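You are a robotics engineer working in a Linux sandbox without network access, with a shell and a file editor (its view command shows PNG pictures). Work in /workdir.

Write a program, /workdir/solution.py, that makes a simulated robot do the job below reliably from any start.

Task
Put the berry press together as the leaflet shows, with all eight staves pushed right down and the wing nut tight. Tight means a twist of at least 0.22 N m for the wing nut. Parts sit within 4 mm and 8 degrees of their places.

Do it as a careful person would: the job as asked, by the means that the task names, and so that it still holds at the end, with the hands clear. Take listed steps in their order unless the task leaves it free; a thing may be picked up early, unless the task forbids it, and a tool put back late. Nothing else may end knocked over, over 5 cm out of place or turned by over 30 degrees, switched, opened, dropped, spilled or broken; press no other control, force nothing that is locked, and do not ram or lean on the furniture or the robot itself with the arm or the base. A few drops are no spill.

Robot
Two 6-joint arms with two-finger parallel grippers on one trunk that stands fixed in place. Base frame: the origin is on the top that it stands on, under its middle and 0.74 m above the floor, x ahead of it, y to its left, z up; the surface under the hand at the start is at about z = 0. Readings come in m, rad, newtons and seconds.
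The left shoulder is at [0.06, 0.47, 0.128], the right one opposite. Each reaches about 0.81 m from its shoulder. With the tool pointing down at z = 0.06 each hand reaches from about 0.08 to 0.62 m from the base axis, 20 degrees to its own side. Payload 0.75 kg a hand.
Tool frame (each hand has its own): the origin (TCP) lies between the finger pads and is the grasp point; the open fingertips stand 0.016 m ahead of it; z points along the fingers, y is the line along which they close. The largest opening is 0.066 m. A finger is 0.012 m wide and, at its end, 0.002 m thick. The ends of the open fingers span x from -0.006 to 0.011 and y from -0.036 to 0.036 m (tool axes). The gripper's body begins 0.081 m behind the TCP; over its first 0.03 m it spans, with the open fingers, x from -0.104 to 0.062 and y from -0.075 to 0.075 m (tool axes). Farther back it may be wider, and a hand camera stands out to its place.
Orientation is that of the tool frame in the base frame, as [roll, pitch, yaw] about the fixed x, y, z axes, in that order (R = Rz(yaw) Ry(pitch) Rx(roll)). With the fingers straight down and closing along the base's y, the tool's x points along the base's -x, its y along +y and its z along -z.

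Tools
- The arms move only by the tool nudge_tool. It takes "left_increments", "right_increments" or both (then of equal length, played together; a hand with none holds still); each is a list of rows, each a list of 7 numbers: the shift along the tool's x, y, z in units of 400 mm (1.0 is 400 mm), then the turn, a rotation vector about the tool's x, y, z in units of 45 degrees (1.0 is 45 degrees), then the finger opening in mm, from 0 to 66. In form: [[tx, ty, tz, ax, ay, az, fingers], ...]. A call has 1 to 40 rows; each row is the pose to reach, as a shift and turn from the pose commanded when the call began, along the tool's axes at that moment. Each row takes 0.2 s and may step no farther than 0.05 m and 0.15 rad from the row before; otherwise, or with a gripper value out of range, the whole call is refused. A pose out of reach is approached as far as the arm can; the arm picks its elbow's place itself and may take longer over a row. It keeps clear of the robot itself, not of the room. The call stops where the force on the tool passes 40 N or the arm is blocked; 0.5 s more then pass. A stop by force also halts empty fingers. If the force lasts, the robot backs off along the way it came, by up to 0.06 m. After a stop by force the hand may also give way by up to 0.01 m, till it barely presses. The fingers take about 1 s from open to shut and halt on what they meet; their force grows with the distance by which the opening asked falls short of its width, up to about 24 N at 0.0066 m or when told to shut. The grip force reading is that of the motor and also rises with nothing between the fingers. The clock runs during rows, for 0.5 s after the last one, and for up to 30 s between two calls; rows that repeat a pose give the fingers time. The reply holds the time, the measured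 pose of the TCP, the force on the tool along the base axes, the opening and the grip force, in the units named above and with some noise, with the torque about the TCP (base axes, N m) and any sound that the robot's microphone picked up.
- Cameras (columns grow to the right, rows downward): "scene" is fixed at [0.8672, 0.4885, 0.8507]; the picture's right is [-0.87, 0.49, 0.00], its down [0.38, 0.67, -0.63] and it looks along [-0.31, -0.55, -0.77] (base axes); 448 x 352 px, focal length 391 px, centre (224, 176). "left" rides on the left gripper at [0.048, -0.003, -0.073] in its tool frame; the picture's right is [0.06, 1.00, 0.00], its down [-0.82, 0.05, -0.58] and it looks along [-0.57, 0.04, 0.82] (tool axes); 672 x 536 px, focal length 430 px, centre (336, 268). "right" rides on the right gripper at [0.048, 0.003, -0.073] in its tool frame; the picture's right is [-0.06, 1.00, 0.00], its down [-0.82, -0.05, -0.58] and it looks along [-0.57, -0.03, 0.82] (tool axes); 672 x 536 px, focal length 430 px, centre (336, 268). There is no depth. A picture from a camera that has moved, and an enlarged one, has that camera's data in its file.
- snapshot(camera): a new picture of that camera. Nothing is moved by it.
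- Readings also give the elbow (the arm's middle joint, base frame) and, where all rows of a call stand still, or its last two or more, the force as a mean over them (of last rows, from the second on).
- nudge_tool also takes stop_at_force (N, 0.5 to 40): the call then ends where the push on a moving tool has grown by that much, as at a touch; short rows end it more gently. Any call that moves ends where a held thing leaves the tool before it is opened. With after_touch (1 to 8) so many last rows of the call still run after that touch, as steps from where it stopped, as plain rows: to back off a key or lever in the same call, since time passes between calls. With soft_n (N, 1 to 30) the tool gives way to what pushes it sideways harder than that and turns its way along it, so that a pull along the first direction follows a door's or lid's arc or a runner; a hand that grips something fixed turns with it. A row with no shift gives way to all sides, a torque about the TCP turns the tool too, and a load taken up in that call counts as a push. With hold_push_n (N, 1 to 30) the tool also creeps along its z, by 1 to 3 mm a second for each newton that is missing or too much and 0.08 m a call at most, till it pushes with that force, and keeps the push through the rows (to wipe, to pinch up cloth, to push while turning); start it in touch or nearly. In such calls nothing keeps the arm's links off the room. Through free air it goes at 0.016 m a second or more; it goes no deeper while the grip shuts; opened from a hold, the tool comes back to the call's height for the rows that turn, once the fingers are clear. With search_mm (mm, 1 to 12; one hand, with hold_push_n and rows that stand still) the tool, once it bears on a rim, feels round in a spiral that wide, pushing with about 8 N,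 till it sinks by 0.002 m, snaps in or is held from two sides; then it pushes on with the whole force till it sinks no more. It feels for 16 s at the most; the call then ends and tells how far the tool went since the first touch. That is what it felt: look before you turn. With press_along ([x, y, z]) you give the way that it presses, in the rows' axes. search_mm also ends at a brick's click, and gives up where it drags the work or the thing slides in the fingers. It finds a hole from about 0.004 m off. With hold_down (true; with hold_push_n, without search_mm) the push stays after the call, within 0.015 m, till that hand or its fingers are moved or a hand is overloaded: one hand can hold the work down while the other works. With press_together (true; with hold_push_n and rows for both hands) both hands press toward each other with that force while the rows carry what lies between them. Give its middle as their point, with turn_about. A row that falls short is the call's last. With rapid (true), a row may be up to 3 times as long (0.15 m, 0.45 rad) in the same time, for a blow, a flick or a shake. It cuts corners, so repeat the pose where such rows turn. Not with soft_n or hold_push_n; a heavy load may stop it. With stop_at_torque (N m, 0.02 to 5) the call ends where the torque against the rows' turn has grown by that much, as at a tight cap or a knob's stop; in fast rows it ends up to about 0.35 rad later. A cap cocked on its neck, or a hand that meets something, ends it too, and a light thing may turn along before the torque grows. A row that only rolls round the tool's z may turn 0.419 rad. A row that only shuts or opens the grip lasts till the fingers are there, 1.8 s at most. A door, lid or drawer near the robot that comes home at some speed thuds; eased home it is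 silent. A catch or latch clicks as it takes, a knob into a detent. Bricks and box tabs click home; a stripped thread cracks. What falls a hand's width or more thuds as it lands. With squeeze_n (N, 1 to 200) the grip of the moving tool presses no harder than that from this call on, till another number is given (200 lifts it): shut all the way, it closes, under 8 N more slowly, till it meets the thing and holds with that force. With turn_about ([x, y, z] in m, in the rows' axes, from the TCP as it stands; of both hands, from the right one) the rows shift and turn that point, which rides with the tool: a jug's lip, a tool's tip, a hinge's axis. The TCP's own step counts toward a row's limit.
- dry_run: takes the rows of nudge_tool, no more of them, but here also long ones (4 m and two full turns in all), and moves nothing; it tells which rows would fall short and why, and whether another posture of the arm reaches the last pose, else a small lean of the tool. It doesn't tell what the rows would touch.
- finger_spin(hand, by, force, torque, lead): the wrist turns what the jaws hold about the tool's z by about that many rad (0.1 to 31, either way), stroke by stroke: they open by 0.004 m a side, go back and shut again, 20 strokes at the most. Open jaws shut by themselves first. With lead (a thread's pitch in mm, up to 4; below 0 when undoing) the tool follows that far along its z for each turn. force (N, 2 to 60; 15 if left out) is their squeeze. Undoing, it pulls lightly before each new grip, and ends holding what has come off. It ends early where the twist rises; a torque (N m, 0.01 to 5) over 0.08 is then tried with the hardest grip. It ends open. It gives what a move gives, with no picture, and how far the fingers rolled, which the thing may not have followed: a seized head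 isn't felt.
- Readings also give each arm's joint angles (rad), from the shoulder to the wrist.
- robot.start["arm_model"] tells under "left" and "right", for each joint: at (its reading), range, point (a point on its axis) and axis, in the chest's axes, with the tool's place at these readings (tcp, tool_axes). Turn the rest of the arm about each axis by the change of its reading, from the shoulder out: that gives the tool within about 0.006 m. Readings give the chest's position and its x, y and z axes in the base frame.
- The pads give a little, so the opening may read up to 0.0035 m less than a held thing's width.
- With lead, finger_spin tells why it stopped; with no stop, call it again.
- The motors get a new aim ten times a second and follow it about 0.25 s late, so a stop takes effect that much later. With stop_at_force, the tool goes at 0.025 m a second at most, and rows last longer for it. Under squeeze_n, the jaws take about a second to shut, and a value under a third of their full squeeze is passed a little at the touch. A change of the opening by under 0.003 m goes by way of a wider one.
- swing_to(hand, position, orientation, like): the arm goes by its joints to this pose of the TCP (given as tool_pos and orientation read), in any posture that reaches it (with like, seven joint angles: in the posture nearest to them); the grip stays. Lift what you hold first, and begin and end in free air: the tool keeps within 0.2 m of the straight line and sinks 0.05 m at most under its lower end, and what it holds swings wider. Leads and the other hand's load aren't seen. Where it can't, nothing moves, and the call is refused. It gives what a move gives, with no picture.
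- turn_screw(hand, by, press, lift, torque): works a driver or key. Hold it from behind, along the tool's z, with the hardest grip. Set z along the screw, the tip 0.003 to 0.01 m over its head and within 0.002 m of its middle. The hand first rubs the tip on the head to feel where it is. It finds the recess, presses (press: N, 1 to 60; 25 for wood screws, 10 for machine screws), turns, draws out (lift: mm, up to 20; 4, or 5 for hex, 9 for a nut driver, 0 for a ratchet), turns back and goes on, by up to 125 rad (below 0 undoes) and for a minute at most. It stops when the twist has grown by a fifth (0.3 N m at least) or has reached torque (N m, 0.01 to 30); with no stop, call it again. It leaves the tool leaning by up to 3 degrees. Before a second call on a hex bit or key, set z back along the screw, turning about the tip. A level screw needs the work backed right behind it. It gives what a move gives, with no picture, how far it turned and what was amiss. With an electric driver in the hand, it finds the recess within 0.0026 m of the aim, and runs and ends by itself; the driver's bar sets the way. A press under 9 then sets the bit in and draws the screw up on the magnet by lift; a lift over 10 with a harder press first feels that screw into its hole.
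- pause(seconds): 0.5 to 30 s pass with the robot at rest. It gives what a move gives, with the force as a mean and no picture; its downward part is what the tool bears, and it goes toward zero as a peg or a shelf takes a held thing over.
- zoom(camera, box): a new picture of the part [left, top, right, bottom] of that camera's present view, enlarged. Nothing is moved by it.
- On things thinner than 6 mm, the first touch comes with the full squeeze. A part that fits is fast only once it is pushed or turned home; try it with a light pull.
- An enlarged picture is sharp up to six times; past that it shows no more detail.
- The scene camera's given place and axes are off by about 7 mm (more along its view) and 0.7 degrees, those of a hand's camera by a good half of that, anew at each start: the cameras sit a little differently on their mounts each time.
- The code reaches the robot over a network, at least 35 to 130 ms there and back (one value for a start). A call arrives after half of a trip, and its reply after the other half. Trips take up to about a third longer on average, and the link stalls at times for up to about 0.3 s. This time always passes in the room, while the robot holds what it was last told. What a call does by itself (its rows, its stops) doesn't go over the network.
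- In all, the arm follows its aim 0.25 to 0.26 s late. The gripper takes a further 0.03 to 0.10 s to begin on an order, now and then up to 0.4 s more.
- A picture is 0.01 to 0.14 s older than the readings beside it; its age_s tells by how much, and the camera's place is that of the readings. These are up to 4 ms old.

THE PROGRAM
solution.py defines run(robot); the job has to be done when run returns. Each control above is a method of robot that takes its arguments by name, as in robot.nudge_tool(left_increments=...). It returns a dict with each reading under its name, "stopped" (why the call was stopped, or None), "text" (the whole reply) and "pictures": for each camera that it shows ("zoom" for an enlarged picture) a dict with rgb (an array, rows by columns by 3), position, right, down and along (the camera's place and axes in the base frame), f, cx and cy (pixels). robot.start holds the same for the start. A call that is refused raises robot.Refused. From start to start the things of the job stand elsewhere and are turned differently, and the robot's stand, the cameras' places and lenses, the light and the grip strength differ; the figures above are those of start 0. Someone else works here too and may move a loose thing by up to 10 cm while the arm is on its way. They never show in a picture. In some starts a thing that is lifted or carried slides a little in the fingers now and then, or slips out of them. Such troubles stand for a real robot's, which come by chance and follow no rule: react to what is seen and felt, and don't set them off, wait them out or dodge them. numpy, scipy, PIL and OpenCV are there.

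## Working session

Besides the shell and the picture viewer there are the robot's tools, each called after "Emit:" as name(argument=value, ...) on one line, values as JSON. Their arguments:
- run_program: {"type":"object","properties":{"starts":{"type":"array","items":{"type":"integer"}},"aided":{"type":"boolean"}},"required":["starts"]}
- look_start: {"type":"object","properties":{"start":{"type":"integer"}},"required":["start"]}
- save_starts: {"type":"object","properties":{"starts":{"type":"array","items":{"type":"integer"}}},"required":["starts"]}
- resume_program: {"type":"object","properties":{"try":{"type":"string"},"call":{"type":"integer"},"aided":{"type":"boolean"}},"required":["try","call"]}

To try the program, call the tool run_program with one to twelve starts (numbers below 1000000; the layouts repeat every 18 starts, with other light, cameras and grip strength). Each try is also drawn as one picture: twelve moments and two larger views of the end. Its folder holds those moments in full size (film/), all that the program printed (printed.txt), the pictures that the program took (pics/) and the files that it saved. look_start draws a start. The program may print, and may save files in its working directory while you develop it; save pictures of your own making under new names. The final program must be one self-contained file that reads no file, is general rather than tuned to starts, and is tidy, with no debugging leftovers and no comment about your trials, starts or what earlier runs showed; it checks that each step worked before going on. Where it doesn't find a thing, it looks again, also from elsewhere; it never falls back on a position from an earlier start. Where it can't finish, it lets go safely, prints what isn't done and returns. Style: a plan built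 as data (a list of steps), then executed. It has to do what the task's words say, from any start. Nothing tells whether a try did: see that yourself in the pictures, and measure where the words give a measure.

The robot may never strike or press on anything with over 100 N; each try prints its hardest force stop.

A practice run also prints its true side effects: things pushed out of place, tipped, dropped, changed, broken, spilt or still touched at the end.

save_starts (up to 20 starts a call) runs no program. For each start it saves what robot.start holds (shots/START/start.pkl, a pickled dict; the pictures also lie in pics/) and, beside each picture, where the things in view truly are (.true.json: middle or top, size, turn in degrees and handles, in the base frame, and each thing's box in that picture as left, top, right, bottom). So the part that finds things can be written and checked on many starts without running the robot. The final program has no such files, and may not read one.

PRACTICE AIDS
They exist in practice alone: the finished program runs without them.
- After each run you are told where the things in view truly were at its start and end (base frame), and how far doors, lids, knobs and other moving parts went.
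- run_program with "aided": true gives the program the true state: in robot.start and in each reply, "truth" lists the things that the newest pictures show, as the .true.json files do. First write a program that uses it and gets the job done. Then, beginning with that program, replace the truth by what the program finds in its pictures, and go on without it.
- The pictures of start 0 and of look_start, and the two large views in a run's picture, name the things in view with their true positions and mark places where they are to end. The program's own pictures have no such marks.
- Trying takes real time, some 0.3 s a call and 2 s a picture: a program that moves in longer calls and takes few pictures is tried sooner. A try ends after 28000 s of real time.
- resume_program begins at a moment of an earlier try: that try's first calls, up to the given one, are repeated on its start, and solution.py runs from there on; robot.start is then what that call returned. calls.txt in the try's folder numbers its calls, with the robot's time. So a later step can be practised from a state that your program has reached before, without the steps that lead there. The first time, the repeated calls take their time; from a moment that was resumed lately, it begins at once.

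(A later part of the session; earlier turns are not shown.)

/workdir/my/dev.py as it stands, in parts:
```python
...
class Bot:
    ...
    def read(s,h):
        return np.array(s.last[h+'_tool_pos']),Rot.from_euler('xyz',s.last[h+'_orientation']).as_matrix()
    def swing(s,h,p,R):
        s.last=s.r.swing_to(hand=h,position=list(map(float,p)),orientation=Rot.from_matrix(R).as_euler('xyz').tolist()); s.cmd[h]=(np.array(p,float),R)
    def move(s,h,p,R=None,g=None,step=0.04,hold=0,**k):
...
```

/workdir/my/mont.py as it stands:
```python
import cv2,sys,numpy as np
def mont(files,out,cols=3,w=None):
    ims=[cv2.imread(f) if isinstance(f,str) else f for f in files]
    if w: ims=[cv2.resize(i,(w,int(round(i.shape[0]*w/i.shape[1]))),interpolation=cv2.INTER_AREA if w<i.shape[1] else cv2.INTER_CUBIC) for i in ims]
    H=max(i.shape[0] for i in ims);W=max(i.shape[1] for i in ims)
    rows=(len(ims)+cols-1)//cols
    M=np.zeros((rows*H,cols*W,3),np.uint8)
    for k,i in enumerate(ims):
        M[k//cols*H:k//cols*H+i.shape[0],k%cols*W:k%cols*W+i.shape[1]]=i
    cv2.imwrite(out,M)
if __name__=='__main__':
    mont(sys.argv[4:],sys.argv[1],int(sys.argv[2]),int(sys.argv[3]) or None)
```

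View /workdir/my/a.png

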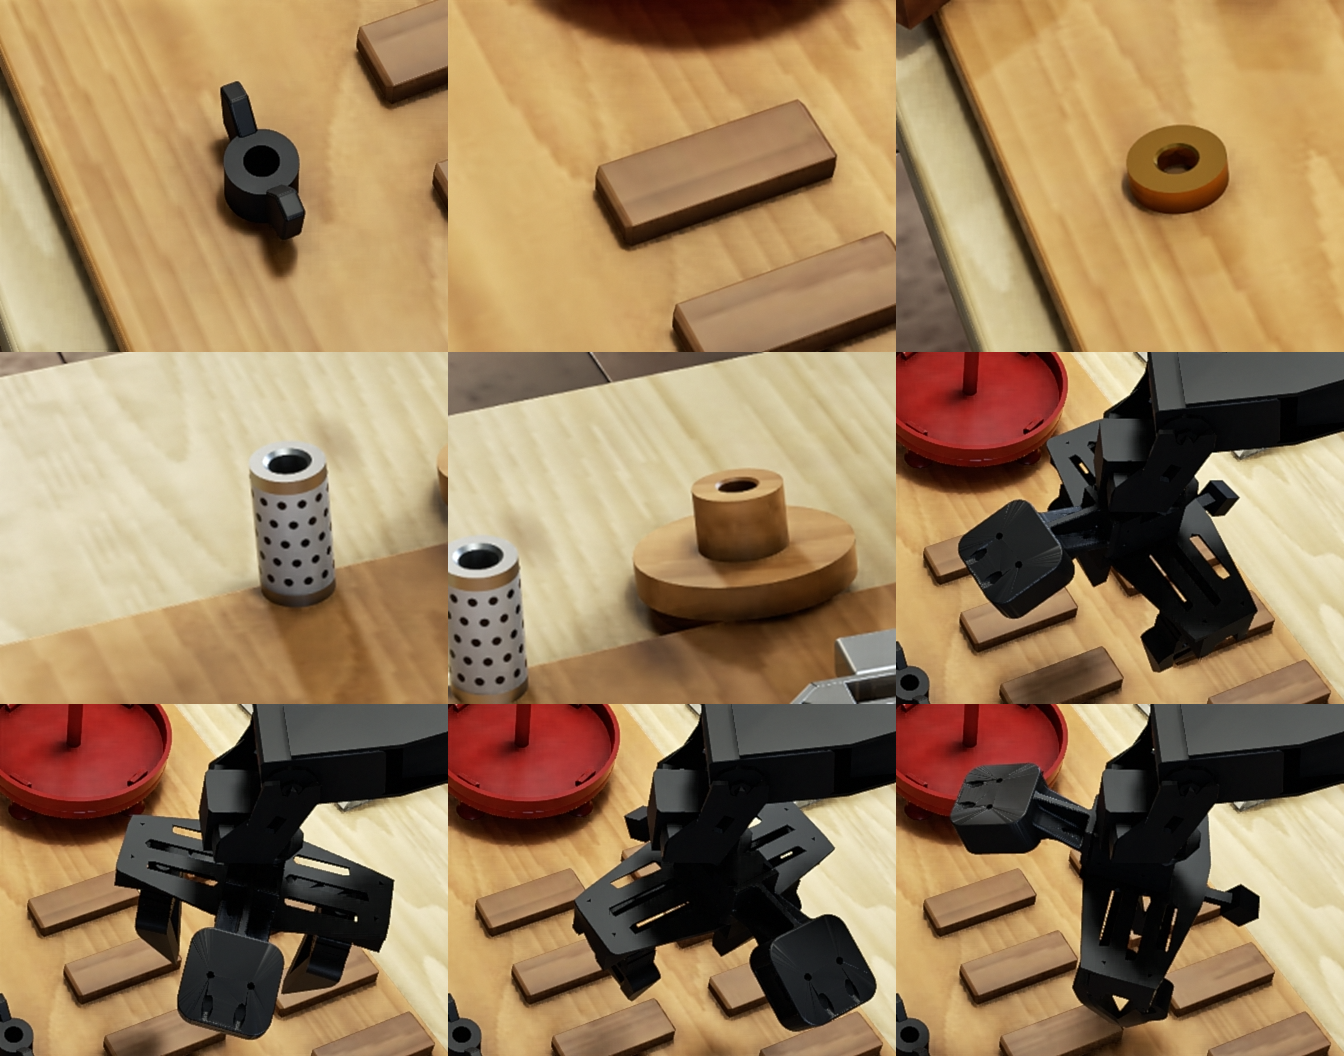

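View /workdir/my/b.png

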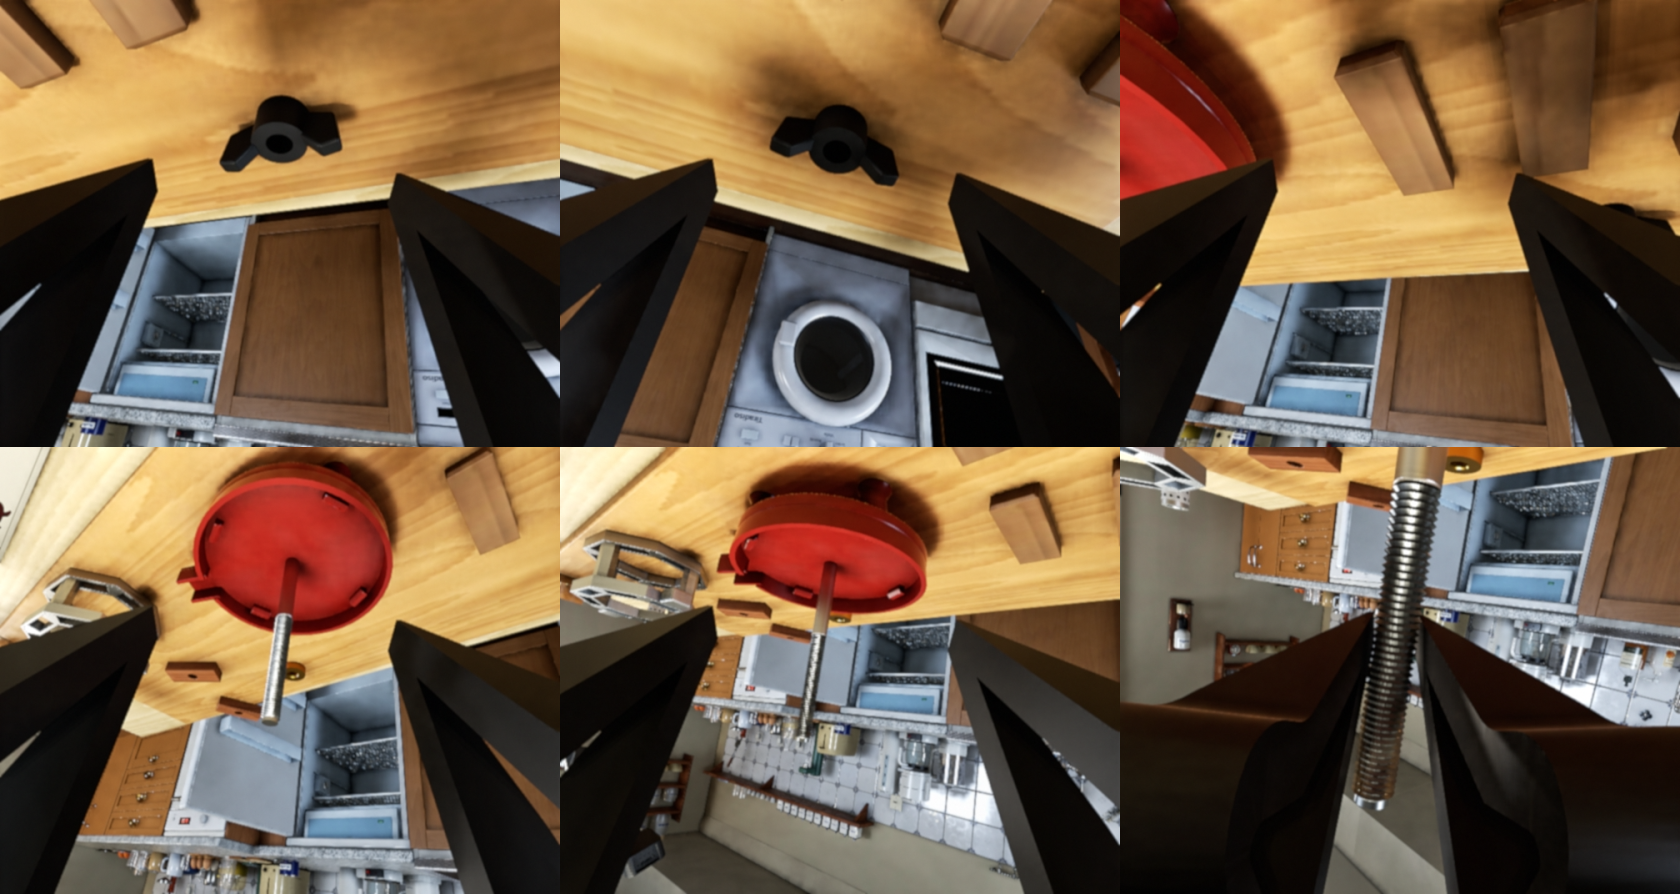

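```bash
cd /workdir; mkdir -p src; cat > src/a_geometry.py <<'E'
import itertools

import cv2
import numpy as np
from scipy.spatial.transform import Rotation

MM = 0.001
DEG = np.pi / 180
EX, EY, EZ = np.eye(3)


# ---------------------------------------------------------------- poses (4 x 4 matrices)

def rot(vector):
    return Rotation.from_rotvec(vector).as_matrix()


def rotvec(matrix):
    return Rotation.from_matrix(matrix[:3, :3]).as_rotvec()


def pose(position=(0, 0, 0), axes=None):
    T = np.eye(4)
    T[:3, 3] = position
    if axes is not None:
        T[:3, :3] = axes[:3, :3]
    return T


def shift(x=0.0, y=0.0, z=0.0):
    return pose((x, y, z))


def turn(axis, angle):
    return pose(axes=rot(np.asarray(axis, float) * angle))


def inv(T):
    return pose(-T[:3, :3].T @ T[:3, 3], T[:3, :3].T)


def apply(T, points):
    return np.asarray(points) @ T[:3, :3].T + T[:3, 3]


def nudged(T, step):
    """T shifted by step[:3] and turned about its own origin by step[3:], both in the outer frame's axes."""
    return pose(T[:3, 3] + step[:3], rot(step[3:]) @ T[:3, :3])


def step_between(A, B):
    """The step with nudged(A, step) == B."""
    return np.r_[B[:3, 3] - A[:3, 3], rotvec(B[:3, :3] @ A[:3, :3].T)]


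def moved(T, offset):
    return pose(T[:3, 3] + offset, T)


def norm(v):
    return float(np.linalg.norm(v))


def unit(v):
    v = np.asarray(v, float)
    return v / np.maximum(np.linalg.norm(v, axis=-1, keepdims=True), 1e-12)


def wrap(angle, period=2 * np.pi):
    return (angle + period / 2) % period - period / 2


def heading_of(v):
    return float(np.arctan2(v[1], v[0]))


def angle_between(a, b):
    return float(np.arccos(np.clip(unit(a) @ unit(b), -1, 1)))


def aligning(a, b):
    """The smallest rotation that takes direction a to direction b."""
    axis = np.cross(a, b)
    return rot(unit(axis) * angle_between(a, b))
E
cat > src/b_shapes.py <<'E'


# ---------------------------------------------------------------- shapes of the parts

SHARP, OUTLINE, HOLLOW = 0, 1, 2


class Shape:
    """Points along a thing's edges, with the faces that meet there, and convex solids that can hide them."""

    def __init__(self, name, spacing=2 * MM):
        self.name, self.spacing = name, spacing
        self.rows, self.solids, self.corners = [], [], []

    def edge(self, a, b, face1, face2, kind=SHARP, T=np.eye(4)):
        a, b = apply(T, [a, b])
        count = max(1, round(norm(b - a) / self.spacing))
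        for k in range(count):
            self.rows.append(np.r_[a + (b - a) * (k + 0.5) / count, unit(b - a),
                                   T[:3, :3] @ unit(face1), T[:3, :3] @ unit(face2), kind])

    def loop(self, outline, z, up, hole=False, kind=SHARP, T=np.eye(4)):
        """The rim of a counter-clockwise outline on a face that looks up (1) or down (-1)."""
        for a, b in zip(outline, np.roll(outline, -1, 0)):
            side = np.array([b[1] - a[1], a[0] - b[0], 0]) * (-1 if hole else 1)
            self.edge([*a, z], [*b, z], up * EZ, side, kind, T)

    def solid(self, outline, low, high, T=np.eye(4)):
        outline = np.asarray(outline, float)
        along = np.roll(outline, -1, 0) - outline
        sides = unit(np.c_[along[:, 1], -along[:, 0], np.zeros(len(along))])
        normals = np.vstack([sides, EZ, -EZ]) @ T[:3, :3].T
        offsets = np.r_[(sides[:, :2] * outline).sum(1), high, -low] + normals @ T[:3, 3]
        self.solids.append((normals, offsets))
        self.corners.append(apply(T, [[*p, z] for z in (low, high) for p in outline]))
        return sides

    def prism(self, outline, low, high, T=np.eye(4), smooth=False, rims=(True, True), uprights=True):
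        sides = self.solid(outline, low, high, T)
        for wanted, z, up in zip(rims, (low, high), (-1, 1)):
            if wanted:
                self.loop(outline, z, up, T=T)
        for k, p in enumerate(outline if uprights else []):
            self.edge([*p, low], [*p, high], sides[k - 1], sides[k], OUTLINE if smooth else SHARP, T)

    def cylinder(self, radius, low, high, T=np.eye(4), rims=(True, True)):
        count = int(np.clip(2 * np.pi * radius / self.spacing, 24, 64))
        self.prism(circle(radius, count), low, high, T, True, rims)

    def bore(self, radius, low, high):
        self.loop(circle(radius), low, -1, True)
        self.loop(circle(radius), high, 1, True)

    def done(self):
        rows = np.array(self.rows)
        self.points, self.tangents, self.face1, self.face2 = (rows[:, k:k + 3] for k in (0, 3, 6, 9))
        self.kind = rows[:, 12]
        corners = np.vstack(self.corners)
        self.low, self.high = corners.min(0), corners.max(0)
        self.radius = np.linalg.norm(corners, axis=1).max()
        return self

    def facing(self, eye):
        """Which edge points an eye (in the shape's frame) would see if nothing were in between."""
        to_eye = unit(eye - self.points)
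        a, b = (to_eye * self.face1).sum(1), (to_eye * self.face2).sum(1)
        return np.where(self.kind == SHARP, np.maximum(a, b) > 0.03,
                        np.where(self.kind == OUTLINE, a * b < 0, np.minimum(a, b) > 0.03))

    def hides(self, points, eye, grow=-0.3 * MM):
        """Which points the solids hide from the eye, all in the shape's frame."""
        hidden = np.zeros(len(points), bool)
        rays = eye - points
        for normals, offsets in self.solids:
            rate = rays @ normals.T
            rate[np.abs(rate) < 1e-12] = 1e-12
            meet = (offsets + grow - points @ normals.T) / rate
            enter = np.where(rate < 0, meet, 0).max(1)
            leave = np.where(rate > 0, meet, 1).min(1)
            hidden |= np.maximum(enter, 0) < np.minimum(leave, 1)
        return hidden


def circle(radius, count=24, start=0.0):
    angles = start + np.arange(count) * 2 * np.pi / count
    return radius * np.c_[np.cos(angles), np.sin(angles)]


def octagon(apothem):
    return circle(apothem / np.cos(np.pi / 8), 8, np.pi / 8)


def rectangle(x0, x1, y0, y1):
    return np.array([[x0, y0], [x1, y0], [x1, y1], [x0, y1]])


def centred(length, width):
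    return rectangle(-length / 2, length / 2, -width / 2, width / 2)
E
cat > src/d_vision.py <<'E'


# ---------------------------------------------------------------- fitting shapes to pictures

BINS = 12


class View:
    """A picture, its camera's pose (x right, y down, z along) and maps of its edges."""

    def __init__(self, picture, camera=None, mask=None):
        self.rgb = np.asarray(picture["rgb"])
        self.f, self.centre = picture["f"], np.array([picture["cx"], picture["cy"]]) - 0.5
        self.camera = camera_pose(picture) if camera is None else camera
        self.height, self.width = self.rgb.shape[:2]
        self.mask = mask
        self.colour = np.log(cv2.GaussianBlur(self.rgb.astype(np.float32), (0, 0), 0.9) + 25)
        self.gx = cv2.Sobel(self.colour, cv2.CV_32F, 1, 0, scale=0.125)
        self.gy = cv2.Sobel(self.colour, cv2.CV_32F, 0, 1, scale=0.125)
        self.maps = {}

    @property
    def eye(self):
        return self.camera[:3, 3]

    def project(self, points):
        local = (np.asarray(points) - self.eye) @ self.camera[:3, :3]
        return self.centre + self.f * local[..., :2] / np.maximum(local[..., 2:], 1e-3)

    def rays(self, pixels):
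        xy = (np.asarray(pixels, float) - self.centre) / self.f
        return np.concatenate([xy, np.ones(xy.shape[:-1] + (1,))], -1) @ self.camera[:3, :3].T

    def on_level(self, pixels, z):
        rays = self.rays(pixels)
        return self.eye + rays * (z - self.eye[2]) / np.minimum(rays[..., 2:], -1e-3)

    def shows(self, pixels, border=3):
        u, v = np.round(pixels).astype(int).T
        inside = (u >= border) & (v >= border) & (u < self.width - border) & (v < self.height - border)
        if self.mask is not None:
            inside &= ~self.mask[np.clip(v, 0, self.height - 1), np.clip(u, 0, self.width - 1)]
        return inside

    def pixel_rates(self, points):
        """How the pixels of points change as the points move: n x 2 x 3."""
        axes = self.camera[:3, :3]
        local = (points - self.eye) @ axes
        z = local[:, 2, None, None]
        return self.f / z * (axes.T[:2] - local[:, :2, None] / z * axes.T[2])

    def edge_maps(self, blur):
        """For each direction, how much each pixel lies near an edge of that direction (0 to 1)."""
        if 0 not in self.maps:
            xx, yy, xy = (self.gx ** 2).mean(2), (self.gy ** 2).mean(2), (self.gx * self.gy).mean(2)
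            size = np.sqrt(xx + yy)
            across = 0.5 * np.arctan2(2 * xy, xx - yy)
            v, u = np.indices(size.shape, np.float32)
            du, dv = np.cos(across), np.sin(across)
            beside = [cv2.remap(size, u + s * du, v + s * dv, cv2.INTER_LINEAR) for s in (-1, 1)]
            ridge = (size >= np.maximum(*beside)) * size ** 2 / (size ** 2 + EDGE_CONTRAST ** 2)
            if self.mask is not None:
                ridge[self.mask] = 0
            self.maps[0] = np.array([ridge * np.exp(-0.5 * (wrap(across - k * np.pi / BINS, np.pi) / 0.22) ** 2)
                                     for k in range(BINS)], np.float32)
        if blur not in self.maps:
            disc = cv2.getStructuringElement(cv2.MORPH_ELLIPSE, (2 * (blur // 2) + 1,) * 2)
            gain = 1.0 if blur > 1 else 2.0
            self.maps[blur] = np.array([gain * cv2.GaussianBlur(cv2.dilate(m, disc), (0, 0), 0.5 + 0.4 * blur)
                                        for m in self.maps[0]])
        return self.maps[blur]

    def edges_across(self, pixels, normals, reach):
        """Along each normal, the offset and strength of the edge that best continues it."""
        steps = np.arange(-reach - 1, reach + 1.01, 0.5, dtype=np.float32)
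        u, v = (pixels[:, :, None] + normals[:, :, None] * steps).astype(np.float32).transpose(1, 0, 2)
        gx, gy = (cv2.remap(g, u, v, cv2.INTER_LINEAR) for g in (self.gx, self.gy))
        nx, ny = normals[:, 0, None, None], normals[:, 1, None, None]
        size = np.sqrt(((gx * nx + gy * ny) ** 2).mean(2))
        skew = np.sqrt(((gx * ny - gy * nx) ** 2).mean(2))
        left, mid, right = size[:, :-2], size[:, 1:-1], size[:, 2:]
        peak = (mid >= left) & (mid > right) & (skew[:, 1:-1] < 0.6 * mid)
        strength = peak * mid ** 2 / (mid ** 2 + EDGE_CONTRAST ** 2)
        best = np.argmax(strength * np.exp(-0.5 * (steps[1:-1] / (0.6 * reach)) ** 2), 1)
        rows = np.arange(len(best))
        a, b, c = left[rows, best], mid[rows, best], right[rows, best]
        fine = np.clip(0.5 * (a - c) / np.minimum(a - 2 * b + c, -1e-9), -1, 1)
        return steps[1:-1][best] + 0.5 * fine, strength[rows, best]


EDGE_CONTRAST = 0.016


def camera_pose(picture):
    axes = np.c_[picture["right"], picture["down"], picture["along"]]
    return pose(picture["position"], Rotation.from_matrix(axes).as_matrix())


def visible_edges(view, shape, T, others=()):
    """Edge points of a shape at T that the view shows: positions, pixels, pixel normals and pixel rates."""
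    eye = apply(inv(T), view.eye)
    chosen = np.flatnonzero(shape.facing(eye))
    points = apply(T, shape.points[chosen])
    keep = view.shows(view.project(points)) & ((points - view.eye) @ view.camera[:3, 2] > 0.02)
    chosen, points = chosen[keep], points[keep]
    keep = ~shape.hides(shape.points[chosen], eye)
    for other, place in others:
        back = inv(place)
        keep[keep] = ~other.hides(apply(back, points[keep]), apply(back, view.eye))
    chosen, points = chosen[keep], points[keep]
    rates = view.pixel_rates(points)
    along = np.einsum("nij,nj->ni", rates, shape.tangents[chosen] @ T[:3, :3].T)
    keep = np.linalg.norm(along, axis=1) > 0.25 * np.linalg.norm(rates, axis=(1, 2)) / np.sqrt(2)
    normals = unit(np.c_[-along[:, 1], along[:, 0]])
    return points[keep], view.project(points[keep]), normals[keep], rates[keep]


def step_rates(points, rates, origin):
    """How pixels change with a step (shift, turn about origin): n x 2 x 6."""
    return np.concatenate([rates, np.cross((points - origin)[:, None, :], rates)], 2)


def direction_bins(normals):
    return np.round(np.arctan2(normals[:, 1], normals[:, 0]) / np.pi * BINS).astype(int) % BINS


def gather(view, things, step, origin, others):
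    """Visible edge points of things that all make the same step about origin."""
    T = pose(origin + step[:3], rot(step[3:])) @ pose(-origin)
    placed = [(shape, T @ place) for shape, place in things]
    found = [visible_edges(view, shape, place, [*others, *placed[:k], *placed[k + 1:]])
             for k, (shape, place) in enumerate(placed)]
    points, pixels, normals, rates = (np.concatenate(part) for part in zip(*found))
    return pixels, normals, step_rates(points, rates, origin + step[:3])


def search(view, things, origin, spread, others=(), count=2500):
    """A random search, from coarse to fine, for the step that lays the things' edges on the picture's."""
    random = np.random.default_rng(1)
    root = np.linalg.cholesky(spread + 1e-14 * np.eye(6))
    pixels, normals, rates = gather(view, things, np.zeros(6), origin, others)
    if len(pixels) < 12:
        return [np.zeros(6)]
    keep = random.permutation(len(pixels))[:260]
    pixels, bins, rates = pixels[keep], direction_bins(normals[keep]), rates[keep] @ root
    stiffness = np.einsum("nia,nib->ab", rates, rates) / len(rates)
    flat = rates.reshape(-1, 6).T.astype(np.float32)

    def merit(tries, blur):
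        u, v = (pixels + 0.5 + (tries.astype(np.float32) @ flat).reshape(len(tries), -1, 2)).transpose(2, 0, 1)
        u, v = np.clip(u, 0, view.width - 1).astype(np.int32), np.clip(v, 0, view.height - 1).astype(np.int32)
        return view.edge_maps(blur)[bins, v, u].mean(1) - 0.004 * (tries ** 2).sum(1)

    def distinct(tries, merits, apart, most):
        kept = []
        for k in np.argsort(-merits)[:300]:
            gaps = tries[kept] - tries[k]
            if np.all(np.einsum("na,ab,nb->n", gaps, stiffness, gaps) > apart ** 2):
                kept.append(k)
                if len(kept) == most:
                    break
        return tries[kept]

    width = np.sqrt(np.trace(stiffness))
    blurs = [b for b in (12, 6, 3, 1) if b <= max(3, width / 2)]
    tries = np.vstack([np.zeros(6), random.normal(size=(count, 6))])
    for blur, most in zip(blurs, (24, 16, 10, 6)[-len(blurs):]):
        jitter = np.linalg.cholesky(np.linalg.inv(np.eye(6) * 2 + stiffness / (0.6 * blur + 0.5) ** 2))
        tries = distinct(tries, merit(tries, blur), blur, most)
        for scale in (1.5, 1.0, 0.6):
            more = tries[:, None] + random.normal(size=(len(tries), 50, 6)) @ jitter.T * scale
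            more[:, 0] = tries
            merits = merit(more.reshape(-1, 6), blur).reshape(len(tries), -1)
            tries = more[np.arange(len(tries)), merits.argmax(1)]
    return list(distinct(tries, merit(tries, 1), 1.5, 3) @ root.T)


class Fit:
    """The outcome of a fit: the step about origin, the share of edge points matched, and the step's spread."""

    def __init__(self, step, origin, score, count, spread, information):
        self.step, self.score, self.count, self.spread, self.information = step, score, count, spread, information
        self.motion = pose(origin + step[:3], rot(step[3:])) @ pose(-origin)


def polish(view, things, origin, spread, step, others=(), reaches=(4, 3, 2, 2)):
    """Least squares on the distances between the things' edges and the picture's."""
    prior = np.linalg.inv(spread + 1e-14 * np.eye(6))
    for reach in reaches:
        pixels, normals, rates = gather(view, things, step, origin, others)
        if len(pixels) < 12:
            return Fit(step, origin, 0.0, len(pixels), spread, np.zeros((6, 6)))
        gaps, strengths = view.edges_across(pixels, normals, reach)
        rows = np.einsum("ni,nia->na", normals, rates)
        change = np.zeros(6)
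        for _ in range(4):
            left = gaps - rows @ change
            weights = strengths / (1 + (left / (0.35 * reach)) ** 2) ** 2 * min(0.5, 60 / len(gaps))
            information = rows.T @ (rows * weights[:, None])
            change = np.linalg.solve(information + prior, rows.T @ (weights * gaps) - prior @ step)
        step = np.r_[step[:3] + change[:3], rotvec(rot(change[3:]) @ rot(step[3:]))]
    score = np.mean(strengths * np.exp(-0.5 * (left / 1.2) ** 2))
    return Fit(step, origin, float(score), len(gaps), np.linalg.inv(information + prior), information)


def fit(view, things, origin, spread, others=()):
    """Moves things [(shape, pose)] as one body, within the spread (6 x 6) of a step about origin."""
    prior = np.linalg.inv(spread + 1e-14 * np.eye(6))
    fits = [polish(view, things, origin, spread, step, others) for step in search(view, things, origin, spread, others)]
    return max(fits, key=lambda f: f.score - 0.003 * f.step @ prior @ f.step)


def spread_of(shifts, turns, axes=np.eye(3)):
    """The spread of a step from standard deviations (m, rad) along the given axes."""
    root = np.zeros((6, 6))
    root[:3, :3], root[3:, 3:] = axes[:3, :3] * shifts, axes[:3, :3] * turns
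    return root @ root.T


def spread_about(spread, origin, new_origin):
    """The same spread, for steps about another point."""
    carry = np.eye(6)
    carry[:3, 3:] = np.cross(np.eye(3), new_origin - origin).T
    return carry @ spread @ carry.T
E
cat > my/vis.py <<'E'
import glob,pickle,sys,numpy as np,cv2,time
np.set_printoptions(precision=4,suppress=True,linewidth=170)
for f in sorted(glob.glob('/workdir/src/*.py')): exec(compile(open(f).read(),f,'exec'))
sys.path.insert(0,'/workdir/my')
from mont import mont
def overlay(view,things,others=(),scale=2,col=(0,255,0),im=None,crop=True,pad=25):
    if im is None: im=cv2.resize(np.ascontiguousarray(view.rgb[...,::-1]),None,fx=scale,fy=scale,interpolation=cv2.INTER_CUBIC)
    allp=[]
    for k,(s,T) in enumerate(things):
        _,px,n,_=visible_edges(view,s,T,[*others,*things[:k],*things[k+1:]])
        for p in px: cv2.circle(im,tuple(np.round(((p+.5)*scale-.5)*16).astype(int).tolist()),14,col,-1,cv2.LINE_AA,4)
        allp.append(px)
    allp=np.vstack(allp)
    if crop and len(allp):
        a=np.maximum((allp.min(0)-pad)*scale,0).astype(int);b=((allp.max(0)+pad)*scale).astype(int)
        im=im[a[1]:b[1],a[0]:b[0]]
    return im
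def load(run): return pickle.load(open(glob.glob(f'/workdir/runs/{run:03d}_*/log.pkl')[0],'rb'))
E
python3 -c "
import sys; sys.path.insert(0,'my')
from vis import *
L=load(5)
a=cv2.resize(L[0]['pic']['rgb'][0:290,140:530,::-1],None,fx=2.5,fy=2.5,interpolation=cv2.INTER_CUBIC)
b=cv2.resize(L[1]['pic']['rgb'][0:290,170:560,::-1],None,fx=2.5,fy=2.5,interpolation=cv2.INTER_CUBIC)
mont([a,b],'my/a.png',2)
"
```

```text
(no output)
```

View /workdir/my/a.png

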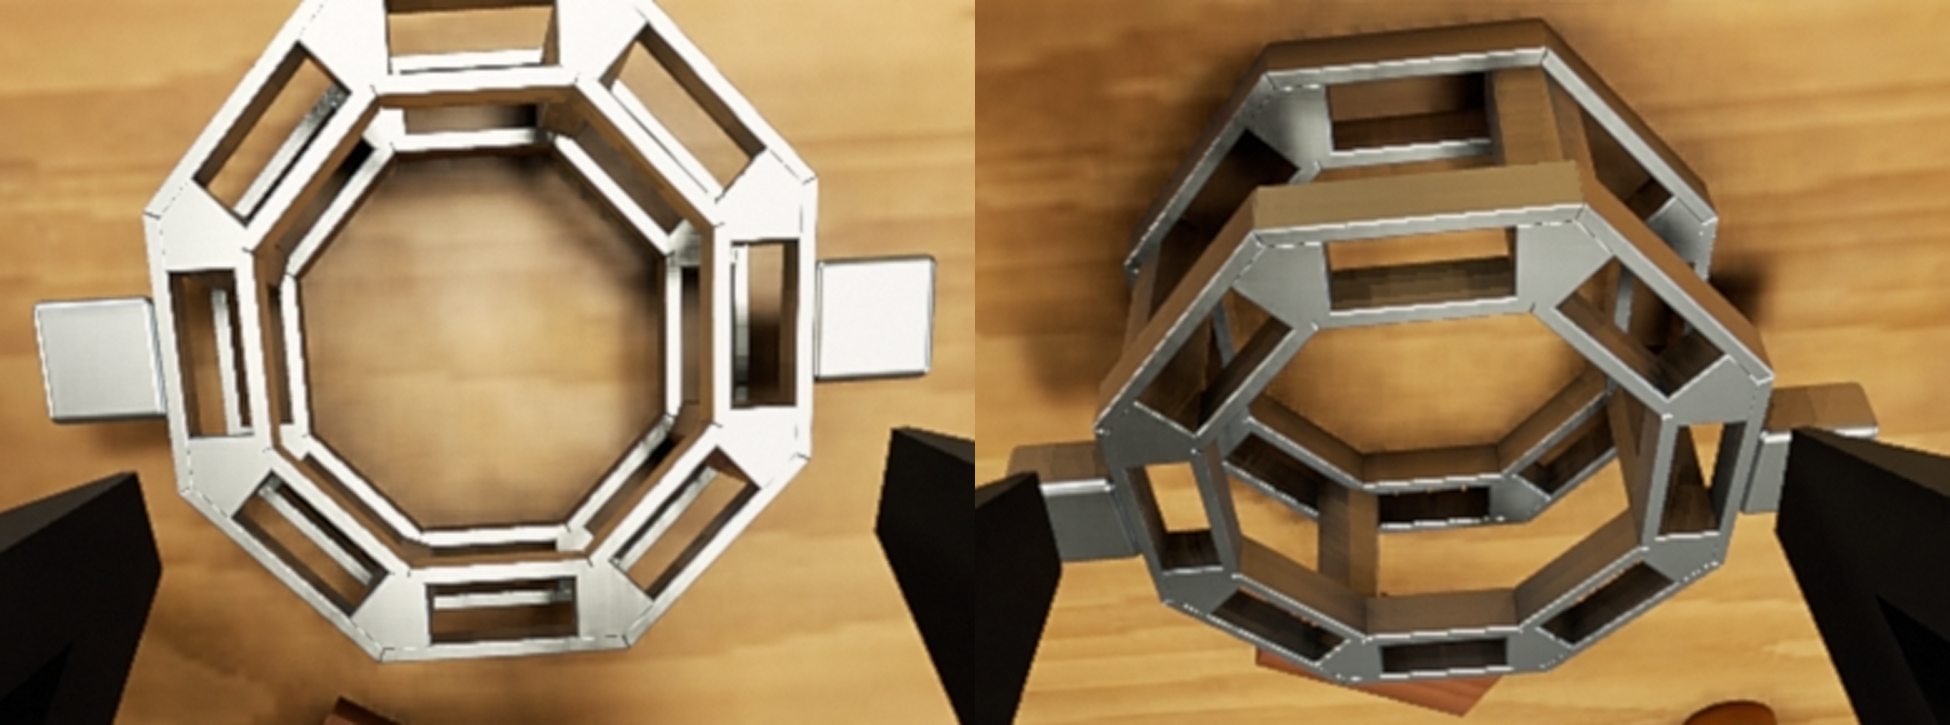

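```bash
cd /workdir; cat > my/cad.py <<'E'
from vis import *
def cage(p):
    s=Shape('cage',2.5*MM)
    o,i,si,so,sw,H,t1,t0=[p[k]*MM for k in 'o i si so sw H t1 t0'.split()]
    k8=np.tan(np.pi/8)
    for lo,hi in((0,t0),(H-t1,H)):
        for k in range(8):
            T=turn(EZ,k*np.pi/4)
            s.solid([[i,-i*k8],[o,-o*k8],[o,o*k8],[i,i*k8]],lo,hi,T)
            s.loop(rectangle(si,so,-sw/2,sw/2),hi,1,True,T=T)
        for z,up in((lo,-1),(hi,1)):
            s.loop(octagon(o),z,up); s.loop(octagon(i),z,up,True)
    for k in range(4):
        T=turn(EZ,k*np.pi/2+p['ch']*np.pi/8)
        s.prism(rectangle(p['p0']*MM,p['p1']*MM,-p['pw']*MM/2,p['pw']*MM/2),t0,H-t1,T,rims=(False,False))
    for k in range(2):
        s.prism(rectangle(o,p['hl']*MM,-p['hw']*MM/2,p['hw']*MM/2),p['h0']*MM,p['h1']*MM,turn(EZ,k*np.pi))
    return s.done()
def pan(p):
    s=Shape('pan',3*MM); g=lambda k:p[k]*MM
    R,r,top,fl,bot=g('R'),g('r'),g('top'),g('fl'),g('bot')
    s.solid(circle(R,48),bot,fl)
    for k in range(24):
        T=turn(EZ,-np.pi/2+k*np.pi/12); t=np.tan(np.pi/24)
        if k: s.solid([[r,-r*t],[R-.0006,-R*t],[R-.0006,R*t],[r,r*t]],fl,top,T)
    ring=circle(1,144,-np.pi/2)[5:-4]
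    for a,b in zip(ring,ring[1:]):
        n=np.r_[a+b,0]
        s.edge([*a*R,top],[*b*R,top],EZ,n); s.edge([*a*r,top],[*b*r,top],EZ,-n)
        s.edge([*a*r,fl],[*b*r,fl],EZ,-n,HOLLOW); s.edge([*a*R,bot],[*b*R,bot],-EZ,n)
    for sg in(-1,1):
        x=sorted([sg*g('si'),sg*g('so')])
        s.prism(rectangle(x[0],x[1],-g('sl'),-R),g('sb'),g('st'))
    s.prism(rectangle(-g('si'),g('si'),-g('sl'),-R),g('sb'),fl,uprights=False)
    s.cylinder(g('sr'),fl,g('H'))
    for k in range(4):
        T=turn(EZ,np.pi/4+k*np.pi/2)
        s.prism(rectangle(g('l0'),g('l1'),-g('lw')/2,g('lw')/2),fl,g('lt'),T)
    return s.done()
def stave(p):
    s=Shape('stave'); t,w,l,c=[p[k]*MM/2 for k in 'twlc']; c*=2
    s.solid(centred(2*t,2*w),-l+c,l-c); s.solid(centred(2*(t-c),2*(w-c)),-l,l)
    big,small=centred(2*t,2*w),centred(2*(t-c),2*(w-c))
    sides=[-EY,EX,EY,-EX]
    for k in range(4):
        s.edge([*big[k],-l+c],[*big[k],l-c],sides[k-1],sides[k])
        for up in(-1,1):
            s.edge([*big[k],up*(l-c)],[*big[(k+1)%4],up*(l-c)],sides[k],sides[k]+up*EZ,OUTLINE)
            s.edge([*small[k],up*l],[*small[(k+1)%4],up*l],up*EZ,sides[k]+up*EZ)
    return s.done()
def block(p):
    s=Shape('block'); s.prism(centred(p['l']*MM,p['w']*MM),-p['h']*MM/2,p['h']*MM/2); s.bore(p['b']*MM,-p['h']*MM/2,p['h']*MM/2); return s.done()
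def ring(p):
    s=Shape('ring'); h=p['h']*MM/2; s.cylinder(p['r']*MM,-h,h); s.bore(p['b']*MM,-h,h); return s.done()
def plate(p):
    s=Shape('plate'); h=p['h']*MM/2; d=-h+p['d']*MM; s.cylinder(p['r']*MM,-h,d); s.cylinder(p['hr']*MM,d,h,rims=(False,True)); s.bore(p['b']*MM,-h,h); s.loop(circle(p['hr']*MM,40),d,1,kind=HOLLOW); return s.done()
def nut(p):
    s=Shape('nut',1.5*MM); g=lambda k:p[k]*MM; s.cylinder(g('r'),0,g('h')); s.bore(g('b'),0,g('h'))
    w=np.array([[g('x0'),g('z0')],[g('x1'),g('z1')],[g('x2'),g('z2')],[g('x3'),g('z3')],[g('x4'),g('z4')]])
    for k in range(2): s.prism(w,-g('t')/2,g('t')/2,turn(EZ,k*np.pi)@turn(EX,np.pi/2))
    return s.done()
def refine(make,p,free,obs,iters=5,reach=3):
    # obs: list of [view,T]; each pose is free
    for it in range(iters):
        s=make(p); rowsP=[];rowsT=[];rhs=[];ws=[]
        alts=[]
        for k in free:
            for e in (0.02,-0.02):
                q=dict(p);q[k]+=e; a=make(q)
                if len(a.points)==len(s.points): alts.append((a.points-s.points)/e); break
            else: alts.append(s.points*0)
        n=len(free); N=n+6*len(obs); Hh=np.zeros((N,N)); b=np.zeros(N); sc=[]
        for j,o in enumerate(obs):
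            v,T=o[:2]
            pts,px,nn,rates=visible_edges(v,s,T)
            loc=apply(inv(T),pts); idx=np.argmin(((loc[:,None]-s.points[None])**2).sum(2),1)
            gaps,st=v.edges_across(px,nn,reach)
            J=np.zeros((len(px),N)); nr=np.einsum('ni,nij->nj',nn,rates)
            for a,d in enumerate(alts): J[:,a]=((d[idx]@T[:3,:3].T)*nr).sum(1)
            J[:,n+6*j:n+6*j+6]=np.einsum('ni,nia->na',nn,step_rates(pts,rates,T[:3,3]))
            w=st/(1+(gaps/(0.5*reach))**2)**2
            Hh+=J.T@(J*w[:,None]); b+=J.T@(w*gaps); sc.append(np.mean(st*np.exp(-.5*(gaps/1.2)**2)))
            Hh[n+6*j:n+6*j+6,n+6*j:n+6*j+6]+=np.diag([1e5]*3+[1e4 if len(o)<3 else 1e7]*3)
        Hh[:n,:n]+=np.eye(n)*1
        x=np.linalg.solve(Hh,b)
        for a,k in enumerate(free): p[k]+=x[a]
        for j,o in enumerate(obs): o[1]=nudged(o[1],x[n+6*j:n+6*j+6])
    print({k:round(float(v),2) for k,v in p.items()},np.round(sc,2))
    return p
def tru(l,name,k=0):
    t=[t for t in l['state']['truth'] if t['name']==name][k]
    return pose(t['centre'],rot(EZ*t['yaw']*DEG))
def campose_fit(v,things,big=1):
    T0=things[0][1]; sp=spread_about(spread_of(np.ones(3)*4*MM*big,np.ones(3)*3*DEG*big),v.eye,T0[:3,3])
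    return fit(v,things,T0[:3,3],sp)
E
cat > my/t1.py <<'E'
from cad import *
L=load(5)
p=dict(o=59.3,i=41.5,si=44.5,so=56.7,sw=30.3,H=60,t1=10,t0=10,ch=-1,p0=50,p1=60,pw=9,hl=82,hw=22,h0=46,h1=60)
for ch in(-1,1):
  p['ch']=ch; obs=[]
  for l in L[:4]:
    v=View(l['pic']); T=tru(l,'stave cage')@shift(z=-.03); t=time.time()
    f=campose_fit(v,[(cage(p),T)]); print(ch,f.score,f.count,f.step[:3]*1000,f.step[3:]/DEG,time.time()-t)
    obs.append([v,f.motion@T])
  if ch==-1: keep=obs
  else: keep2=obs
for ch,obs in((-1,keep),(1,keep2)):
  q=dict(p,ch=ch)
  q=refine(cage,q,'i si so sw t1 t0 p0 p1 pw hl hw h0 h1 H'.split(),obs,8)
  mont([overlay(v,[(cage(q),T)]) for v,T in obs[1:]],f'my/a{ch}.png',3)
E
cd my; python3 t1.py
```

```text
-1 0.680868008978369 1044 [ 5.5838 -4.3854 -2.9166] [-1.8767 -1.2973 -1.317 ] 0.6951315402984619
-1 0.5445207745859508 1330 [8.4131 2.0401 4.5837] [-0.0373 -2.5766  0.1657] 0.6621537208557129
-1 0.60555605927041 1250 [ 4.4978 -5.5201 -1.008 ] [-1.7497 -1.7057  0.382 ] 0.6676731109619141
-1 0.5961923559195158 1260 [10.2134 -2.8868  4.1266] [-1.7302 -2.4702  0.3003] 0.6542081832885742
1 0.680868008978369 1044 [ 5.5838 -4.3854 -2.9166] [-1.8767 -1.2973 -1.317 ] 0.6754682064056396
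1 0.5278579524802769 1333 [8.3462 1.7964 4.5122] [-0.3785 -2.5096  0.368 ] 0.680922269821167
1 0.5957626518118068 1236 [ 4.3195 -5.3884 -1.6622] [-1.6983 -1.4185  0.4664] 0.6587538719177246
1 0.579349395182159 1272 [10.2589 -2.7619  3.803 ] [-1.5122 -2.4217  0.3929] 0.6611020565032959
{'o': 59.3, 'i': 40.8, 'si': 44.41, 'so': 56.04, 'sw': 28.59, 'H': 58.38, 't1': 10.78, 't0': 10.53, 'ch': -1.0, 'p0': 50.66, 'p1': 59.86, 'pw': 10.89, 'hl': 81.14, 'hw': 21.27, 'h0': 46.24, 'h1': 58.02} [0.88 0.79 0.81 0.81]
{'o': 59.3, 'i': 40.8, 'si': 44.41, 'so': 56.04, 'sw': 28.61, 'H': 58.39, 't1': 10.78, 't0': 10.52, 'ch': 1.0, 'p0': 50.26, 'p1': 59.41, 'pw': 10.0, 'hl': 81.15, 'hw': 21.29, 'h0': 46.26, 'h1': 58.01} [0.88 0.77 0.8  0.79]
```

```bash
cd /workdir; python3 - <<'E'
s=open('src/d_vision.py').read()
s=s.replace("""        self.colour = np.log(cv2.GaussianBlur(self.rgb.astype(np.float32), (0, 0), 0.9) + 25)
        self.gx = cv2.Sobel(self.colour, cv2.CV_32F, 1, 0, scale=0.125)
        self.gy = cv2.Sobel(self.colour, cv2.CV_32F, 0, 1, scale=0.125)
""","""        self.colour = cv2.GaussianBlur(self.rgb.astype(np.float32), (0, 0), 0.9)
        gain = 0.125 / (cv2.GaussianBlur(self.colour, (0, 0), 7) + 30)
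        self.gx = cv2.Sobel(self.colour, cv2.CV_32F, 1, 0) * gain
        self.gy = cv2.Sobel(self.colour, cv2.CV_32F, 0, 1) * gain
""")
open('src/d_vision.py','w').write(s)
E
cat > my/t1.py <<'E'
from cad import *
L=load(5); M=load(6)
p=dict(o=59.3,i=41.5,si=44.5,so=56.7,sw=30.3,H=60,t1=10,t0=10,ch=-1,p0=50,p1=60,pw=9,hl=82,hw=22,h0=46,h1=60)
obs=[]
for l in L[:4]:
    v=View(l['pic']); T=tru(l,'stave cage')@shift(z=-.03)
    f=campose_fit(v,[(cage(p),T)]); obs.append([v,f.motion@T])
import json
def fromfile(f):
    d=json.load(open(f+'.json')); d['rgb']=cv2.imread(f+'.png')[...,::-1]; return View(d)
v=fromfile('../runs/003_start17/pics/010_zoom'); T=pose([.475,-.143,.014],rot(EZ*-93*DEG))
f=fit(v,[(cage(p),T)],T[:3,3],spread_of(np.ones(3)*8*MM,np.ones(3)*DEG)); obs.append([v,f.motion@T,1]); print(f.score,f.step)
q=refine(cage,p,'o i si so sw t1 t0 p0 p1 pw hw h0 h1 H'.split(),obs,8)
ims=[overlay(v,[(cage(q),T)]) for v,T in (obs[1][:2],obs[4][:2])]
p=dict(R=77,r=72,top=54,fl=34,bot=28,si=9,so=12,sl=100,sb=30,st=48,sr=6,H=171,l0=61,l1=67,lw=18,lt=44)
obs=[]
for l in M:
    if l['tag']=='pan':
        v=View(l['pic']); T=tru(l,'press pan')@shift(0,.0115,-.086)
        f=campose_fit(v,[(pan(p),T)]); obs.append([v,f.motion@T]); print(f.score,f.step)
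v=fromfile('../runs/003_start17/pics/009_zoom'); T=pose([.636,.026,.014],rot(EZ*-2*DEG))@shift(0,.0115,0)
f=fit(v,[(pan(p),T)],T[:3,3],spread_of(np.ones(3)*8*MM,np.ones(3)*DEG)); obs.append([v,f.motion@T,1]); print(f.score,f.step)
ims+=[overlay(o[0],[(pan(p),o[1])]) for o in obs[1:]]
mont(ims,'a.png',2)
E
cd my; python3 t1.py
```

```text
0.6256785059147756 [ 0.0008 -0.     -0.0011 -0.0078  0.0079  0.0003]
{'o': 59.87, 'i': 41.4, 'si': 44.71, 'so': 56.83, 'sw': 29.25, 'H': 60.12, 't1': 11.38, 't0': 11.38, 'ch': -1.0, 'p0': 50.43, 'p1': 60.74, 'pw': 10.22, 'hl': 82.0, 'hw': 21.2, 'h0': 47.35, 'h1': 59.96} [0.87 0.8  0.81 0.81 0.77]
0.46490182350827436 [ 0.0113  0.0102 -0.0095  0.0825 -0.0489 -0.0384]
0.4017473744687869 [-0.006   0.0022 -0.0128  0.0847 -0.0387 -0.0566]
0.5533128252855817 [ 0.0028  0.0015 -0.0057 -0.0026 -0.0036 -0.0022]
```

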